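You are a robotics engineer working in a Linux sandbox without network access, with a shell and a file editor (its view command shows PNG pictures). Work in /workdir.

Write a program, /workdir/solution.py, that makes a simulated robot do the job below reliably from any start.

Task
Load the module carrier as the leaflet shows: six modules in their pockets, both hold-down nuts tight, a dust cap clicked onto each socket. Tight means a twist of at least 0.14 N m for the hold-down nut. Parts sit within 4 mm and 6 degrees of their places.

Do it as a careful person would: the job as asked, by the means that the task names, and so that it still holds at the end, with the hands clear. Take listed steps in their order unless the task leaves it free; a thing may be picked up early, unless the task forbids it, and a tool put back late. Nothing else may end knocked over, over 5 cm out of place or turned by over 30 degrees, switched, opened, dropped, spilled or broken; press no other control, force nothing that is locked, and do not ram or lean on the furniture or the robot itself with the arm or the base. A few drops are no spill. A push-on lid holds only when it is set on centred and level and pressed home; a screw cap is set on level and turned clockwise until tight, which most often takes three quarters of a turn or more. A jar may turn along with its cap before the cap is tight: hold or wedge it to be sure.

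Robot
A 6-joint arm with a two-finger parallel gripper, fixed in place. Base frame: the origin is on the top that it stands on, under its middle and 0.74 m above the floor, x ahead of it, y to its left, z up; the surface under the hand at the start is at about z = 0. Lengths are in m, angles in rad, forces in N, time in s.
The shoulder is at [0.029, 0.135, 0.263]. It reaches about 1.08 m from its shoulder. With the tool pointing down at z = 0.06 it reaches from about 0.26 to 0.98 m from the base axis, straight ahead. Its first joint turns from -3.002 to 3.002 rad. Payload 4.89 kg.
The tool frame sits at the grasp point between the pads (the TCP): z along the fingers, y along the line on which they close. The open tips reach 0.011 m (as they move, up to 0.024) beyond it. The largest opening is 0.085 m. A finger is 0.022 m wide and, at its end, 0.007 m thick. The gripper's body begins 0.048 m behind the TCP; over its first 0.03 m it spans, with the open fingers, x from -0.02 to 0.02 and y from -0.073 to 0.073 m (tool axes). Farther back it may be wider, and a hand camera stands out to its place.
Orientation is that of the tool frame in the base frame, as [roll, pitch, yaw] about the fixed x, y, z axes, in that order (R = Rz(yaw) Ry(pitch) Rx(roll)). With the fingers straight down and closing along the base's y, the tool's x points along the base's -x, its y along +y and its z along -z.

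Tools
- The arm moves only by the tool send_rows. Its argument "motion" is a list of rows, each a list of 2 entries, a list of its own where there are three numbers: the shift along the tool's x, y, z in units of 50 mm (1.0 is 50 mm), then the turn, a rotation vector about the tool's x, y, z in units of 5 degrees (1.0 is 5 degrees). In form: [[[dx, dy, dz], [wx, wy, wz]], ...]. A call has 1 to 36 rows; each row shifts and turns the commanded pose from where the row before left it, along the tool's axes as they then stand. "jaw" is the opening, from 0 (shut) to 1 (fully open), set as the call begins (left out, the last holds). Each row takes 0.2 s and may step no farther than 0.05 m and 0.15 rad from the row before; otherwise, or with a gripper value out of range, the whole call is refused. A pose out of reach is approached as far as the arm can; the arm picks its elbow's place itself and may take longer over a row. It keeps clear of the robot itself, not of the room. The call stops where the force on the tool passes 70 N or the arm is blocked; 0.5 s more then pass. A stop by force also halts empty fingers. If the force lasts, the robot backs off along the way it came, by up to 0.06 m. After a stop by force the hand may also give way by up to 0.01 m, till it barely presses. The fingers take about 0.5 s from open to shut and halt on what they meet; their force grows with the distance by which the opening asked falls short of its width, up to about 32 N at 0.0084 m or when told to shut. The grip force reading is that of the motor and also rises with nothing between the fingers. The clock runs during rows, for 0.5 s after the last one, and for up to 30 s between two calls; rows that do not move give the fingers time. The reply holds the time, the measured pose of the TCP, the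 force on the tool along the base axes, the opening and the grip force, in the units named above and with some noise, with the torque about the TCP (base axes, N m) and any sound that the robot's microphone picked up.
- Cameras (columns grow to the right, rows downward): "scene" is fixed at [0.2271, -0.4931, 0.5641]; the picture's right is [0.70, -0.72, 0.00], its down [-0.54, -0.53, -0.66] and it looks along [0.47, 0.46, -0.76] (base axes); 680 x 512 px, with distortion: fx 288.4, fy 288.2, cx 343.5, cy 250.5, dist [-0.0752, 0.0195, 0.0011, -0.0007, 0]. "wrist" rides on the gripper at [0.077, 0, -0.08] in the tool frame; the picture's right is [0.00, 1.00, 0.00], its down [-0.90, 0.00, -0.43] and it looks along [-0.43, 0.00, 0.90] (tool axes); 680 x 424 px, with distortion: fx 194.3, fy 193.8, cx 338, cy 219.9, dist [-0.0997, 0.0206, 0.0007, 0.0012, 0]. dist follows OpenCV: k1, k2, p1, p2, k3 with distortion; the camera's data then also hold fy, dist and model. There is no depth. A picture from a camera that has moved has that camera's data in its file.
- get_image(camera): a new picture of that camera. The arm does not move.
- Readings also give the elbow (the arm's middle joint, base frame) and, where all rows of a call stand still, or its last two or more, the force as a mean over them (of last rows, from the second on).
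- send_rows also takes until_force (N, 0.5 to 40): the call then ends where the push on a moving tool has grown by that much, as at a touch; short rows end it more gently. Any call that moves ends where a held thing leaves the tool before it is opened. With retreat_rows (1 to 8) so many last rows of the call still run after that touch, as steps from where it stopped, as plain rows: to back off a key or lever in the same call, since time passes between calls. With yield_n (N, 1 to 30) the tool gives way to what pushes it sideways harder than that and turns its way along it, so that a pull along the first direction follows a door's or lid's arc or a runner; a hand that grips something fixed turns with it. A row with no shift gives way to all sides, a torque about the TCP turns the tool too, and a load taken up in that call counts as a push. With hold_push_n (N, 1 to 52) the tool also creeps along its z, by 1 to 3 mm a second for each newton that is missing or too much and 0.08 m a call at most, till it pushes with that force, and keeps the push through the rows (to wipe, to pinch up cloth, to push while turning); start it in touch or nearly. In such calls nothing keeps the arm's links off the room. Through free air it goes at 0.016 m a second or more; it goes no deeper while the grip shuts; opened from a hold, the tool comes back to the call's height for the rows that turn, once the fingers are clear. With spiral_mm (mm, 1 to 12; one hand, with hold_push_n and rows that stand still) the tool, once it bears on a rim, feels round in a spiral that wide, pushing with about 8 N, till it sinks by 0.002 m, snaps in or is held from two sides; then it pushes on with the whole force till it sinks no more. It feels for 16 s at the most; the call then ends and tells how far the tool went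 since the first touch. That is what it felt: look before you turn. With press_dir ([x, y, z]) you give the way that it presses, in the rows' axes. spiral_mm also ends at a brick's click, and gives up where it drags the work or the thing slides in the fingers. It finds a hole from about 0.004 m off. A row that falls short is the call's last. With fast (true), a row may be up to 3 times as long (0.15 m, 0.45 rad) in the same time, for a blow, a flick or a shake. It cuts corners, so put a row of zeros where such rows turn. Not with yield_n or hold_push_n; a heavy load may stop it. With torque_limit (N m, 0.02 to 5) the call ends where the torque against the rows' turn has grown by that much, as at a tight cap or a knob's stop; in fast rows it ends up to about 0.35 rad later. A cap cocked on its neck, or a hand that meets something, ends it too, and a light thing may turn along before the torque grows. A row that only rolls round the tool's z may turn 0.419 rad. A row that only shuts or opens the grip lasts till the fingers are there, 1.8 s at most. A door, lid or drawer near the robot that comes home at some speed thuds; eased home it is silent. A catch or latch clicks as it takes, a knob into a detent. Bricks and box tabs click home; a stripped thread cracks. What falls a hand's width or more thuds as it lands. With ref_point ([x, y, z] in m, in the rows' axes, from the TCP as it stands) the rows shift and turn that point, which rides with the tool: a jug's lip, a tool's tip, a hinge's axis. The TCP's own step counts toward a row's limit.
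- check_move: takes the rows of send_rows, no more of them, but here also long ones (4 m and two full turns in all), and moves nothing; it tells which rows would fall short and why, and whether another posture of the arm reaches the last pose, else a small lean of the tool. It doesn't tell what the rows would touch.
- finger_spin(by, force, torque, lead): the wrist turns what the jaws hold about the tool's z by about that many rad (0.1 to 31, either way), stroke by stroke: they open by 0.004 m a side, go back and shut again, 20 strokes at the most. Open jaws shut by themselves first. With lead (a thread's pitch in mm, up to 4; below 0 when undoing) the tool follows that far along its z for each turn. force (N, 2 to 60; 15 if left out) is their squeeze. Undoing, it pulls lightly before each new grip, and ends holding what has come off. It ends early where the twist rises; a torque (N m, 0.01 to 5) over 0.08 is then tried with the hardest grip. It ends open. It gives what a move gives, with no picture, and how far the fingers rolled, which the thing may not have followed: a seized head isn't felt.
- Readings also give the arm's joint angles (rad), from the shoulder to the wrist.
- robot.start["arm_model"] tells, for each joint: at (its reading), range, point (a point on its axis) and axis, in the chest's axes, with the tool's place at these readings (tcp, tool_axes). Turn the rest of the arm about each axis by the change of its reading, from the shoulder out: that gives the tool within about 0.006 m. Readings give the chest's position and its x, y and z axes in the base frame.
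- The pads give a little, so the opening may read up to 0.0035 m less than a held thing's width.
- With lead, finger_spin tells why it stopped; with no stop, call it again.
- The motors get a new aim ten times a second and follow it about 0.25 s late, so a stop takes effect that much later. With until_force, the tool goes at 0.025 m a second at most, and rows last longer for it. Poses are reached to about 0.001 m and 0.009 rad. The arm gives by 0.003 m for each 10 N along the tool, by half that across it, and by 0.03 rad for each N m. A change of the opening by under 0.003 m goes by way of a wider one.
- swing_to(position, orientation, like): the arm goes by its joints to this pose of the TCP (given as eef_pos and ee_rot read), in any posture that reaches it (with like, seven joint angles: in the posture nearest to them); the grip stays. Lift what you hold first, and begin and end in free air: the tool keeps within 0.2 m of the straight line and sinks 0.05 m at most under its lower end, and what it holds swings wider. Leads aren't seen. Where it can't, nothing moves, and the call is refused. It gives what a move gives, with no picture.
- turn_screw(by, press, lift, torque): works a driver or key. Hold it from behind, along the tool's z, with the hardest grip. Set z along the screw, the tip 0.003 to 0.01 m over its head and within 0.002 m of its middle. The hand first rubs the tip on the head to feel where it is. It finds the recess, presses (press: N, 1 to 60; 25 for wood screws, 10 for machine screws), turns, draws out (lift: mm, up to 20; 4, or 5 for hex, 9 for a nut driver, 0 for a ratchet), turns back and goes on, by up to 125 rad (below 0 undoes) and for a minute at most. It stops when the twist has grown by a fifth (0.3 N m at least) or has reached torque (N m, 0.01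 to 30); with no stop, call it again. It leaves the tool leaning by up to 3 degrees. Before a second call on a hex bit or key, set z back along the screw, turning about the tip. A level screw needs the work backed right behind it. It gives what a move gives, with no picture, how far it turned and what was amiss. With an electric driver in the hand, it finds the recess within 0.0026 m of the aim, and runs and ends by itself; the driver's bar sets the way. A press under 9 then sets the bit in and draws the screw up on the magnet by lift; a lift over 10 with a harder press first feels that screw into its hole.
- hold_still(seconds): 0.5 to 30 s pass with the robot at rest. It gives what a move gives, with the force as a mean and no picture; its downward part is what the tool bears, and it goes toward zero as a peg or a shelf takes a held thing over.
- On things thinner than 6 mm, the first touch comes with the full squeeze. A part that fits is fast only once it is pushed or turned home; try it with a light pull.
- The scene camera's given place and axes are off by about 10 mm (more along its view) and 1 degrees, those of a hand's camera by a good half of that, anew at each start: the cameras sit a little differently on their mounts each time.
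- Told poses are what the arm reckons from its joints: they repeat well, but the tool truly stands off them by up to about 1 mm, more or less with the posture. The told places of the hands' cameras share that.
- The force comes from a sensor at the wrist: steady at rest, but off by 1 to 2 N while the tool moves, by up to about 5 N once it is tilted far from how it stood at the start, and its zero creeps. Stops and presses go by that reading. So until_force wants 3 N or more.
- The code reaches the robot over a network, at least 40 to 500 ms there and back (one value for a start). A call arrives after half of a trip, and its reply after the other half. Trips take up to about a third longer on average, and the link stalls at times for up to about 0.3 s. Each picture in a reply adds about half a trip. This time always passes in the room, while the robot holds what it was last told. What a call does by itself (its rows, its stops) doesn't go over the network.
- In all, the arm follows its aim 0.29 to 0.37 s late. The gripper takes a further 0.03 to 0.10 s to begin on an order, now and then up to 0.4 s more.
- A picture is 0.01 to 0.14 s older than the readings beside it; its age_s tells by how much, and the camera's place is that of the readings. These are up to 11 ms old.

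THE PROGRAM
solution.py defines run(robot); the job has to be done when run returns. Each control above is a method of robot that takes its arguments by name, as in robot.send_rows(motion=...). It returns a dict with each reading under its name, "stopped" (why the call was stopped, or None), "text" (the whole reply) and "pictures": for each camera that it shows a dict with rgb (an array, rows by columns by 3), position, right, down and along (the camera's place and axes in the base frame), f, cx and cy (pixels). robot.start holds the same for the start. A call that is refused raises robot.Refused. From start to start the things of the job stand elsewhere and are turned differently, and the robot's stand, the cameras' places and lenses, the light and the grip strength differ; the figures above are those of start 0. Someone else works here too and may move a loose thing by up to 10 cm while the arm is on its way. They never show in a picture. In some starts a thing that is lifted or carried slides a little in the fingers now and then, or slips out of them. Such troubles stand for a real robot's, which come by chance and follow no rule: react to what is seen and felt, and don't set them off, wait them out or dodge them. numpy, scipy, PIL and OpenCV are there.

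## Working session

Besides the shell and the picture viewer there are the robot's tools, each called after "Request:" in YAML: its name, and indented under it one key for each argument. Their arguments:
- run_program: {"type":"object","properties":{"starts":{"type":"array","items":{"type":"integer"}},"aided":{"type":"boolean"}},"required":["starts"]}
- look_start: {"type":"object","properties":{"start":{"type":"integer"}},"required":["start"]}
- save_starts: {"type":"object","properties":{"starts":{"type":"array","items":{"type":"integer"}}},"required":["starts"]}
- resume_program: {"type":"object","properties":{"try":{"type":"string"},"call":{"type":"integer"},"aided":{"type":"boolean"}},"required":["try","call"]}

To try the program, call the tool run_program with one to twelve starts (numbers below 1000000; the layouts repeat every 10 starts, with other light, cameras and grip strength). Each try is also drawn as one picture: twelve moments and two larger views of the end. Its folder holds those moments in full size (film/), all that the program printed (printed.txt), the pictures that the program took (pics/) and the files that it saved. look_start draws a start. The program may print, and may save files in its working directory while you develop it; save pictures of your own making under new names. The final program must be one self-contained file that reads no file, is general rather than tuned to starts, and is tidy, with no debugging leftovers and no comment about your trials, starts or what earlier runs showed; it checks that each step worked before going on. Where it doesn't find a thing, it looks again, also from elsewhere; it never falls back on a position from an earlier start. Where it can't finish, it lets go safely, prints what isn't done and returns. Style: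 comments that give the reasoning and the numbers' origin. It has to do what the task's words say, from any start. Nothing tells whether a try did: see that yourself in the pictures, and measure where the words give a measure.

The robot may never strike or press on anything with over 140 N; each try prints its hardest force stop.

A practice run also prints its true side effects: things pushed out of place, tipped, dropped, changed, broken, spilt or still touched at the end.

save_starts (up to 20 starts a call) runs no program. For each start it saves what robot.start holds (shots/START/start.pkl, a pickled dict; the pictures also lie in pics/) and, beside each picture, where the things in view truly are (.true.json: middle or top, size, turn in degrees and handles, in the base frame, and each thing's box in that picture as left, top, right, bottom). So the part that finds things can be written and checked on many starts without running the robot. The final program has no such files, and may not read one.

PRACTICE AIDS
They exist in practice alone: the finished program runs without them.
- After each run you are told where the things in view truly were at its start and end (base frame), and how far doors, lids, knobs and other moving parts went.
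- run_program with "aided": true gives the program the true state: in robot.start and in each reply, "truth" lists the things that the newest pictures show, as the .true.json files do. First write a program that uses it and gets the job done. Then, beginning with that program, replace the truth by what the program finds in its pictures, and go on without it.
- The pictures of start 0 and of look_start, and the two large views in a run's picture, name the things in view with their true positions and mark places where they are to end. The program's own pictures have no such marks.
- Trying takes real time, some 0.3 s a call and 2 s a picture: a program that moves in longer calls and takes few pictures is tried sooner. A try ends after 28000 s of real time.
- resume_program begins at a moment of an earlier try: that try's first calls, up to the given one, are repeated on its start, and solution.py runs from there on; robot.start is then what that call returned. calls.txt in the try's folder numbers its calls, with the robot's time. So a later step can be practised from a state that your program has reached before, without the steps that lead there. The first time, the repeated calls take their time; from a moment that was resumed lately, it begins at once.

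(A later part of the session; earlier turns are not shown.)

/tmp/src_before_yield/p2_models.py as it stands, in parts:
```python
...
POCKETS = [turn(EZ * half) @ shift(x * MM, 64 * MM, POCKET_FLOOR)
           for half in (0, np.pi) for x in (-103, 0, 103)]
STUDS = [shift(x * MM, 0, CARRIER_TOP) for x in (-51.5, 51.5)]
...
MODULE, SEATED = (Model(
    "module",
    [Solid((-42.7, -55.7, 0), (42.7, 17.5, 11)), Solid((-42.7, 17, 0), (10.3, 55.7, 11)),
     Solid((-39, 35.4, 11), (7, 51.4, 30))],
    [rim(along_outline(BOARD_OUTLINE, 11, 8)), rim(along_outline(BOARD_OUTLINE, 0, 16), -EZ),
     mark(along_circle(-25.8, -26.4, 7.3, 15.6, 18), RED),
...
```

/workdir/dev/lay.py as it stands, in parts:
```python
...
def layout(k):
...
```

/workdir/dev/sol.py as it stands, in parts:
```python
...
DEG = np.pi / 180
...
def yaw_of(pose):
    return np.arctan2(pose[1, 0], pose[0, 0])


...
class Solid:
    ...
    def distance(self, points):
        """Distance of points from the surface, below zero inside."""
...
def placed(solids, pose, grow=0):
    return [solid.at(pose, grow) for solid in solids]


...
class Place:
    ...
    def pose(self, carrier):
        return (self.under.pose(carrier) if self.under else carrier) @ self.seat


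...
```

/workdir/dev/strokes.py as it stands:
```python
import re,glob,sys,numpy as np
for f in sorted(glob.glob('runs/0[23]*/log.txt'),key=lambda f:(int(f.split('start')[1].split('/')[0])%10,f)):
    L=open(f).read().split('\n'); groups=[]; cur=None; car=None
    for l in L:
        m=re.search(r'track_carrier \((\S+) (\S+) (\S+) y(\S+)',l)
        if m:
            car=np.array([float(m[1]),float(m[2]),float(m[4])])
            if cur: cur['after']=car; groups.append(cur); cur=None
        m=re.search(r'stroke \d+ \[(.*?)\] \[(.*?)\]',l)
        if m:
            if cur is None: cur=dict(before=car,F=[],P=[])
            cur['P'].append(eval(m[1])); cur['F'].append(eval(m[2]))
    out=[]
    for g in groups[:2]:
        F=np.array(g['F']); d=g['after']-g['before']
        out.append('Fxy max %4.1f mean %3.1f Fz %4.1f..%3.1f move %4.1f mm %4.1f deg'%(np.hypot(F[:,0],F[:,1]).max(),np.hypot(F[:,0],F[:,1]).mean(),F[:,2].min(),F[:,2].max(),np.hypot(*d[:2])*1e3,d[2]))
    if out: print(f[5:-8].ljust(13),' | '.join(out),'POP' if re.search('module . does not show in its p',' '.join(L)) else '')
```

```bash
cd /workdir; grep -n -E "stroke|!!|seated (nut|module).*False" runs/036_start154/log.txt | cut -c1-170 | sed -n 1,62p; python3 dev/strokes.py | grep -E "POP|03[346]_"
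```

```text
84:122  275 p39 !! take the fingers missed the module
122:177  397 p52     stroke 34 [0.4347, 0.0655, 0.0607] [0.1, 0.1, -0.2] 0.02 j 2.325 0.0253 None 
123:182  416 p52     stroke 34 [0.4351, 0.0656, 0.0604] [0.4, 0.0, 0.0] 0.02 j 2.321 0.0267 None 
124:187  436 p52     stroke 34 [0.4351, 0.0659, 0.0608] [0.1, 0.1, -0.3] 0.02 j 2.32 0.0265 None 
125:192  456 p52     stroke 34 [0.4347, 0.0653, 0.0586] [0.3, 0.4, 0.2] 0.04 j 2.327 0.026 None 
126:197  475 p52     stroke 34 [0.4347, 0.0656, 0.0581] [0.4, 0.0, -0.3] 0.03 j 2.321 0.0267 None 
127:202  495 p52     stroke 34 [0.4346, 0.0657, 0.0576] [0.2, -0.3, 0.0] 0.03 j 2.318 0.0248 None 
128:207  514 p52     stroke 34 [0.434, 0.0657, 0.0573] [-0.3, -0.2, 0.1] 0.04 j 2.325 0.0267 None 
129:212  532 p52     stroke 34 [0.4329, 0.0663, 0.0544] [-2.0, 2.0, -4.7] 0.02 j 1.443 0.0248 stopped in row 29: the force on the tool 
130:212  532 p52 !! tighten nut 1 did not turn: stopped in row 29: the force on the tool passed its limit at 70 N (the readings are from after the stop); the commanded po
134:217  540 p53 seated module 2 False [ 1.4  4.   0.  -0.   0.   0.6] 0.47  
135:217  540 p53 seated module 3 False [ 3.5  1.3  1.5 -0.   0.   0.7] 0.49  
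136:217  540 p53 seated module 4 False [-3.3 -1.3 -1.2 -0.  -0.   3.9] 0.39  
141:218  540 p54 seated module 2 False [ 1.3  4.   0.2 -0.   0.   0.6] 0.48  
143:220  544 p55 seated module 2 False [ 1.2  0.5 -0.6 -0.  -0.   0.2] 0.37  
144:220  544 p55 !! step module 2 does not show in its place
149:225  550 p57 seated module 3 False [ 4.3 -1.9 -0.4  0.  -0.   0. ] 0.42  
151:228  565 p58 seated module 3 False [-0.9  2.  -0.   0.  -0.   2.4] 0.32  
152:228  565 p58 !! step module 3 does not show in its place
157:233  570 p60 seated module 4 False [-0.8  1.  -0.2  0.   0.1 -1.7] 0.39  
164:245  606 p64     stroke 34 [0.4335, 0.0716, 0.057] [2.2, -2.5, -0.3] 0.0 j -2.098 0.0253 None 
165:250  625 p64     stroke 34 [0.433, 0.0725, 0.0571] [-0.4, 0.4, 0.2] 0.0 j -2.094 0.0267 None 
166:255  645 p64     stroke 34 [0.433, 0.0723, 0.058] [-0.7, -0.3, 0.0] 0.01 j -2.096 0.026 None 
167:260  664 p64     stroke 34 [0.4325, 0.0723, 0.0586] [-0.3, 0.2, 0.1] -0.02 j -2.089 0.026 None 
168:265  684 p64     stroke 34 [0.4325, 0.0723, 0.0601] [0.1, 0.5, 0.0] -0.01 j -2.096 0.0267 None 
169:270  704 p64     stroke 34 [0.4322, 0.0722, 0.0603] [-0.1, 0.4, 0.1] -0.01 j -2.096 0.0248 None 
170:275  723 p64     stroke 34 [0.4323, 0.0721, 0.0603] [0.2, 0.4, 0.2] -0.01 j -2.094 0.0267 None 
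171:280  743 p64     stroke 34 [0.4325, 0.072, 0.0613] [-1.5, 0.7, 4.2] 0.0 j -2.093 0.026 None 
172:285  762 p64     stroke 34 [0.432, 0.0725, 0.0606] [-0.5, 0.8, 0.4] 0.01 j -2.093 0.0265 None 
230:424  969 p85     stroke 34 [0.4314, 0.0719, 0.0601] [-0.1, 0.6, 0.3] 0.05 j 2.292 0.0265 None 
231:429  989 p85     stroke 34 [0.432, 0.0721, 0.0603] [-0.3, 0.7, 0.0] 0.05 j 2.299 0.026 None 
232:434 1009 p85     stroke 34 [0.4321, 0.0723, 0.06] [-0.2, 0.4, 0.2] 0.04 j 2.299 0.0267 None 
233:439 1029 p85     stroke 34 [0.4318, 0.0723, 0.0593] [1.0, 0.5, -0.1] 0.02 j 2.295 0.0253 None 
234:444 1048 p85     stroke 34 [0.4312, 0.0722, 0.0582] [-0.2, 0.5, -0.2] 0.05 j 2.302 0.0267 None 
235:449 1068 p85     stroke 34 [0.431, 0.0721, 0.0584] [-0.4, 0.9, -0.1] 0.05 j 2.302 0.026 None 
236:454 1088 p85     stroke 34 [0.4311, 0.0724, 0.0573] [0.2, 0.7, 0.4] 0.05 j 2.295 0.026 None 
237:459 1107 p85     stroke 34 [0.4308, 0.0724, 0.0568] [0.3, 0.3, 0.2] 0.03 j 2.3 0.0267 None 
238:464 1124 p85     stroke 34 [0.4306, 0.0716, 0.0559] [-0.3, 0.9, 0.2] -0.23 j 0.33 0.0248 stopped in row 20: the torque grew by th 
239:468 1135 p85     stroke 30 [0.4301, 0.0715, 0.0555] [-0.7, 0.6, 0.0] -0.2 j -2.044 0.0253 stopped in row 4: the torque grew by the 
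248:473 1141 p87 seated module 4 False [-1.4  1.5  1.6  0.   0.  -4. ] 0.59  
254:474 1141 p88 seated module 4 False [-1.4  1.5  1.7  0.   0.  -4.1] 0.59  
262:487 1166 p92 !! check_hold the nut does not show between the fingers
273:498 1188 p94 seated module 4 False [-6.1  2.4  0.6 -0.  -0.  -5.4] 0.57  
279:499 1188 p95 seated module 4 False [-3.7  2.   1.2  0.  -0.  -4.8] 0.56  
281:501 1194 p96 seated module 4 False [-1.7  1.6  0.4 -0.   0.  -4. ] 0.34  
282:501 1194 p96 !! step module 4 does not show in its place
289:515 1230 p100     stroke 34 [0.4301, 0.0719, 0.0557] [1.8, -1.6, 0.3] 0.0 j -2.105 0.0267 None 
290:520 1251 p100     stroke 34 [0.4299, 0.0721, 0.0561] [0.1, 0.8, 0.1] 0.01 j -2.101 0.0253 None 
291:525 1270 p100     stroke 34 [0.43, 0.0719, 0.0565] [2.2, -1.6, -0.1] -0.02 j -2.101 0.0267 None 
292:530 1290 p100     stroke 34 [0.4294, 0.0725, 0.057] [0.1, 0.7, 0.6] 0.01 j -2.103 0.0265 None 
293:535 1310 p100     stroke 34 [0.4294, 0.0722, 0.0583] [0.2, 0.6, -0.1] -0.02 j -2.107 0.026 None 
294:540 1330 p100     stroke 34 [0.4293, 0.0722, 0.0585] [0.6, 0.8, 0.2] 0.0 j -2.103 0.0267 None 
295:545 1350 p100     stroke 34 [0.429, 0.0715, 0.0604] [1.3, 0.5, 1.1] 0.0 j -2.103 0.0248 None 
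296:550 1370 p100     stroke 34 [0.4282, 0.0725, 0.0601] [-0.5, 0.9, 0.1] 0.0 j -2.105 0.0267 None 
297:555 1389 p100     stroke 34 [0.4282, 0.072, 0.0606] [-0.1, 1.2, 0.4] 0.01 j -2.1 0.026 None 
298:560 1408 p100     stroke 34 [0.4284, 0.0718, 0.0605] [-0.2, 0.5, 0.3] 0.0 j -2.101 0.0265 None 
299:565 1428 p100     stroke 34 [0.4281, 0.0716, 0.061] [0.1, 0.5, 0.5] 0.0 j -2.114 0.0267 None 
332:614 1539 p112     stroke 34 [0.4271, 0.0715, 0.0597] [-2.0, 3.2, 0.2] 0.04 j 2.299 0.0267 None 
333:619 1559 p112     stroke 34 [0.4283, 0.0726, 0.06] [0.4, 0.3, 0.2] 0.03 j 2.29 0.026 None 
334:624 1578 p112     stroke 34 [0.4273, 0.0717, 0.0592] [-0.4, 0.9, 0.6] 0.06 j 2.279 0.0265 None 
335:629 1598 p112     stroke 34 [0.4282, 0.0725, 0.0592] [0.1, 0.5, 0.4] 0.05 j 2.281 0.0267 None 
336:634 1618 p112     stroke 34 [0.4276, 0.0723, 0.0581] [0.2, 0.4, 0.8] 0.05 j 2.281 0.0248 None 
033_start80   Fxy max  7.9 mean 3.7 Fz -0.6..1.3 move  0.4 mm  0.1 deg | Fxy max  8.5 mean 4.9 Fz -0.6..6.2 move  1.0 mm -0.2 deg 
034_start100  Fxy max  7.9 mean 4.2 Fz -0.2..4.7 move  1.2 mm -0.1 deg | Fxy max  9.7 mean 5.2 Fz -0.9..3.9 move  0.9 mm -0.2 deg 
034_start101  Fxy max  6.8 mean 3.5 Fz  0.2..3.6 move  1.1 mm  0.3 deg | Fxy max  5.4 mean 2.6 Fz -0.2..3.6 move  0.6 mm -0.2 deg 
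034_start102  Fxy max 10.8 mean 5.6 Fz -0.4..2.4 move  1.2 mm  0.0 deg | Fxy max 15.2 mean 5.9 Fz -0.9..8.2 move  1.1 mm -0.1 deg 
033_start83   Fxy max  6.3 mean 3.5 Fz -3.1..0.9 move  1.1 mm  0.1 deg | Fxy max 11.3 mean 5.7 Fz -1.2..3.1 move  1.6 mm -0.3 deg 
034_start103  Fxy max  4.0 mean 2.4 Fz  0.2..3.4 move  0.8 mm  0.0 deg | Fxy max  7.7 mean 4.3 Fz -0.1..2.9 move  0.8 mm -0.1 deg 
032_start84   Fxy max  7.9 mean 5.3 Fz -6.8..1.7 move  9.9 mm  2.8 deg | Fxy max 11.9 mean 5.3 Fz -1.1..3.0 move  0.9 mm  0.3 deg POP
033_start84   Fxy max  9.8 mean 5.6 Fz -0.8..3.5 move  3.4 mm  1.6 deg | Fxy max  9.0 mean 5.6 Fz -1.5..1.6 move  1.5 mm -0.4 deg POP
034_start104  Fxy max 10.4 mean 5.1 Fz -0.5..4.2 move  1.3 mm  3.1 deg | Fxy max  9.5 mean 4.9 Fz -1.1..4.7 move  0.9 mm  0.1 deg POP
034_start114  Fxy max  6.8 mean 3.9 Fz  0.4..3.7 move  0.9 mm  0.2 deg | Fxy max  9.1 mean 4.5 Fz  0.1..2.2 move  0.5 mm -0.1 deg 
036_start134  Fxy max  0.9 mean 0.5 Fz -0.6..0.0 move  1.4 mm  0.2 deg | Fxy max  1.3 mean 0.6 Fz -0.7..-0.1 move  1.4 mm -0.3 deg 
036_start144  Fxy max  2.6 mean 1.3 Fz  0.0..1.3 move  1.3 mm  0.4 deg | Fxy max  4.8 mean 2.0 Fz -0.2..1.3 move  0.5 mm -0.2 deg 
036_start154  Fxy max  2.8 mean 0.6 Fz -4.7..0.2 move  7.9 mm  2.1 deg | Fxy max  3.3 mean 1.0 Fz -0.3..4.2 move  1.6 mm  0.2 deg POP
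036_start164  Fxy max  1.2 mean 0.6 Fz -0.7..0.7 move  1.9 mm  0.4 deg | Fxy max  3.0 mean 1.2 Fz -1.2..0.6 move  1.1 mm -0.2 deg 
034_start105  Fxy max  7.0 mean 3.5 Fz -0.1..3.6 move  1.1 mm -0.2 deg | Fxy max  8.9 mean 4.4 Fz  0.1..2.3 move  1.0 mm -0.2 deg 
030_start66   Fxy max  2.2 mean 1.8 Fz  0.1..0.6 move  0.6 mm  0.2 deg | Fxy max  9.6 mean 5.9 Fz  0.4..3.0 move  0.1 mm  0.1 deg POP
034_start106  Fxy max 14.0 mean 4.5 Fz -5.2..5.0 move  4.4 mm  5.4 deg | Fxy max 10.9 mean 5.0 Fz -0.4..2.6 move  0.5 mm -0.1 deg POP
034_start116  Fxy max  6.4 mean 3.9 Fz -0.1..2.1 move  0.4 mm  0.1 deg | Fxy max 14.1 mean 7.1 Fz -0.7..4.5 move  0.9 mm -1.3 deg POP
036_start126  Fxy max  1.2 mean 0.6 Fz -0.6..1.0 move  8.3 mm  6.4 deg | Fxy max  0.9 mean 0.6 Fz -0.2..3.3 move  0.5 mm  0.2 deg POP
036_start136  Fxy max  3.3 mean 0.8 Fz -1.0..-0.2 move  0.8 mm  0.0 deg | Fxy max  1.1 mean 0.5 Fz -1.1..-0.3 move  1.1 mm -0.1 deg 
036_start146  Fxy max  4.3 mean 0.9 Fz -0.6..-0.2 move  1.3 mm  0.0 deg | Fxy max  3.1 mean 0.9 Fz -1.1..-0.3 move  1.4 mm -0.1 deg 
036_start156  Fxy max  1.5 mean 0.6 Fz  0.0..1.2 move  0.7 mm  0.1 deg | Fxy max  4.0 mean 0.9 Fz  0.4..1.2 move  1.4 mm -0.1 deg 
036_start166  Fxy max  1.4 mean 1.0 Fz  0.6..1.7 move  1.0 mm  0.1 deg | Fxy max  3.5 mean 1.6 Fz  0.4..1.7 move  0.9 mm -0.1 deg 
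034_start107  Fxy max  5.9 mean 3.0 Fz -3.4..3.2 move  0.9 mm -0.2 deg | Fxy max  5.0 mean 2.9 Fz -3.1..2.5 move  1.3 mm  0.3 deg 
033_start88   Fxy max  7.3 mean 3.9 Fz -0.6..1.8 move  1.0 mm -0.2 deg | Fxy max 17.0 mean 6.6 Fz -6.7..9.3 move  1.2 mm  0.4 deg 
034_start108  Fxy max  8.9 mean 5.1 Fz -0.4..4.9 move  0.1 mm -0.1 deg | Fxy max 11.7 mean 5.4 Fz  0.1..2.1 move  1.7 mm  0.2 deg 
034_start109  Fxy max  7.0 mean 3.3 Fz -0.8..2.3 move  1.2 mm  0.3 deg | Fxy max 11.9 mean 5.2 Fz -1.3..2.4 move  0.4 mm  0.0 deg 
```

```bash
cd /workdir; sed -n 95,160p src/p2_models.py; cd dev; python3 - <<'E'
from lay import *
for k in range(10):
    L=layout(k); print(k,L['carrier'][:2,3],round(yaw_of(L['carrier'])/DEG))
for s in STUDS:
    for j,p in enumerate(POCKETS):
        print(j+1,[ (round(x.distance(np.r_[s[:2,3],z])*1e3,1)) for x in placed(MODULE.solids,p) for z in (x.pose[2,3]+x.middle[2],)],end='; ')
    print()
E
```

```text
    mixes = np.array([GREY, hue * GREENNESS, hue * YELLOWNESS], np.float32).T
    return apply(pose, np.array(points) * MM), np.array(colours), mixes


# The carrier is the same after a half turn. Its pockets leave a module 2.3 mm
# of play all round; the sockets point outward, as the leaflet shows.
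CARRIER_TOP, POCKET_FLOOR, STUD_TOP = 22 * MM, 6 * MM, 39 * MM
POCKETS = [turn(EZ * half) @ shift(x * MM, 64 * MM, POCKET_FLOOR)
           for half in (0, np.pi) for x in (-103, 0, 103)]
STUDS = [shift(x * MM, 0, CARRIER_TOP) for x in (-51.5, 51.5)]
POCKET_OUTLINE = [(-45.3, -58.3), (45.3, -58.3), (45.3, 20.3),
                  (13.2, 20.3), (13.2, 58.3), (-45.3, 58.3)]
CARRIER = Model(
    "carrier",
    [Solid((-162, -136, 0), (162, 136, 22)),
     cylinder(3, 22, 39, -51.5), cylinder(3, 22, 39, 51.5)],
    [rim(along_outline(rectangle(0, 0, 324, 272), 22, 9)),
     rim(along_outline(rectangle(0, 0, 324, 272), 0, 12), -EZ)]
    + [mark(along_outline(apply(pocket, np.c_[POCKET_OUTLINE, np.zeros(6)] * MM)[:, :2] / MM,
                          22, 16), -GREY, -1) for pocket in POCKETS],
    -GREY)


def carrier_looks(modules=0):
    """Dark on the pale table, with paler patches where modules lie."""
    return pattern(25, 175, 150, [(0, 0, 360, 310, 10, 1.0), (0, 0, 324, 272, 22, 0.35)]
                   + [(*apply(pocket, (0, -0.02, 0))[:2] / MM, 85, 73, 22, 0.7)
                      for pocket in POCKETS[:modules]])


# A module: an L-shaped board with a coil, a green dot, two chips, a label and
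# the tall socket with its pale rim. The components reach up to 16 mm.
SOCKET = shift(-16 * MM, 43.4 * MM, 30 * MM)  # the middle of the socket's top
BOARD_OUTLINE = [(-42.7, -55.7), (42.7, -55.7), (42.7, 17.5),
                 (10.3, 17.5), (10.3, 55.7), (-42.7, 55.7)]
# On the table its green sets it off; in a pocket it is brighter than the gap round it.
MODULE, SEATED = (Model(
    "module",
    [Solid((-42.7, -55.7, 0), (42.7, 17.5, 11)), Solid((-42.7, 17, 0), (10.3, 55.7, 11)),
     Solid((-39, 35.4, 11), (7, 51.4, 30))],
    [rim(along_outline(BOARD_OUTLINE, 11, 8)), rim(along_outline(BOARD_OUTLINE, 0, 16), -EZ),
     mark(along_circle(-25.8, -26.4, 7.3, 15.6, 18), RED),
     mark(along_circle(25.9, 1.6, 4.7, 16.3, 14), GREENNESS),
     mark(along_outline(rectangle(-12, 11.5, 22.2, 16.2), 14.5, 4), -GREY, -1),
     mark(along_outline(rectangle(-16, 43.4, 41.6, 11.7), 30.2, 3), -GREY),
     mark(along_outline(rectangle(-16, 43.4, 46.3, 16.3), 30.2, 3), GREY, 1)],
    colour, enough=70) for colour in (YELLOWNESS, GREY))
BOARD_GREEN = (0.81, 0.85, 0.73)
MODULE_LOOKS = pattern(4, 48, 60, [
    (30, 42, 40, 40, 13, 0.93), (0, -19, 86, 74, 13, BOARD_GREEN),
    (-16, 30, 54, 26, 13, BOARD_GREEN), (-26, -26, 18, 18, 13, (0.45, 0.38, 0.3)),
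    (-26, -26, 11, 11, 13, (0.62, 0.4, 0.25)), (26, 2, 10, 10, 13, (0.72, 0.95, 0.79)),
    (-12, 11.5, 22, 16, 13, 0.42), (0.5, -22, 8, 8, 13, 0.42), (28, -36, 16, 20, 13, 0.92),
    (-16, 43, 46, 16, 24, 0.32)], hue=5.5)  # glints change its shades, but hardly its hues

# A cap: a box with a rib on top. Clicked home, it overlaps the socket by 8 mm.
CAP_BODY, CAP_RIB = ((-25.6, -10.5, 0.6), (25.6, 10.5, 10.7)), ((-13.8, -2.3, 10.7), (13.8, 2.3, 20.4))
CAP_SEAT = SOCKET @ shift(0, 0, -8 * MM)
CAP = Model("cap", [Solid(*CAP_BODY), Solid(*CAP_RIB)],
            box_rims(*CAP_BODY, 1.6) + box_rims(*CAP_RIB, 1.6), REDNESS)

# A nut: a wide flange and a knurled hub with an M6 hole.
LEAD = 1 * MM / (2 * np.pi)  # its travel for each rad
NUT_START = 6.5 * MM  # it drops onto its stud to this far above where it is tight
NUT = Model(
    "nut", [cylinder(23.8, 0.4, 4.2), cylinder(13.5, 4.2, 22.3)],
0 [ 0.55 -0.04] -45
1 [ 0.54 -0.05] -45
2 [ 0.52 -0.11] -48
3 [ 0.35 -0.29] -88
4 [0.47 0.03] -48
5 [ 0.33 -0.42] -84
6 [0.68 0.21] -137
7 [ 0.22 -0.35] 4
8 [ 0.4  -0.23] 46
9 [ 0.31 -0.34] -87
1 [np.float64(12.1), np.float64(90.9), np.float64(108.9)]; 2 [np.float64(12.1), np.float64(81.5), np.float64(100.2)]; 3 [np.float64(112.1), np.float64(138.1), np.float64(152.4)]; 4 [np.float64(112.1), np.float64(165.4), np.float64(177.9)]; 5 [np.float64(12.1), np.float64(90.9), np.float64(108.9)]; 6 [np.float64(12.1), np.float64(81.5), np.float64(100.2)]; 
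1 [np.float64(112.1), np.float64(165.4), np.float64(177.9)]; 2 [np.float64(12.1), np.float64(90.9), np.float64(108.9)]; 3 [np.float64(12.1), np.float64(81.5), np.float64(100.2)]; 4 [np.float64(12.1), np.float64(90.9), np.float64(108.9)]; 5 [np.float64(12.1), np.float64(81.5), np.float64(100.2)]; 6 [np.float64(112.1), np.float64(138.1), np.float64(152.4)]; 
```

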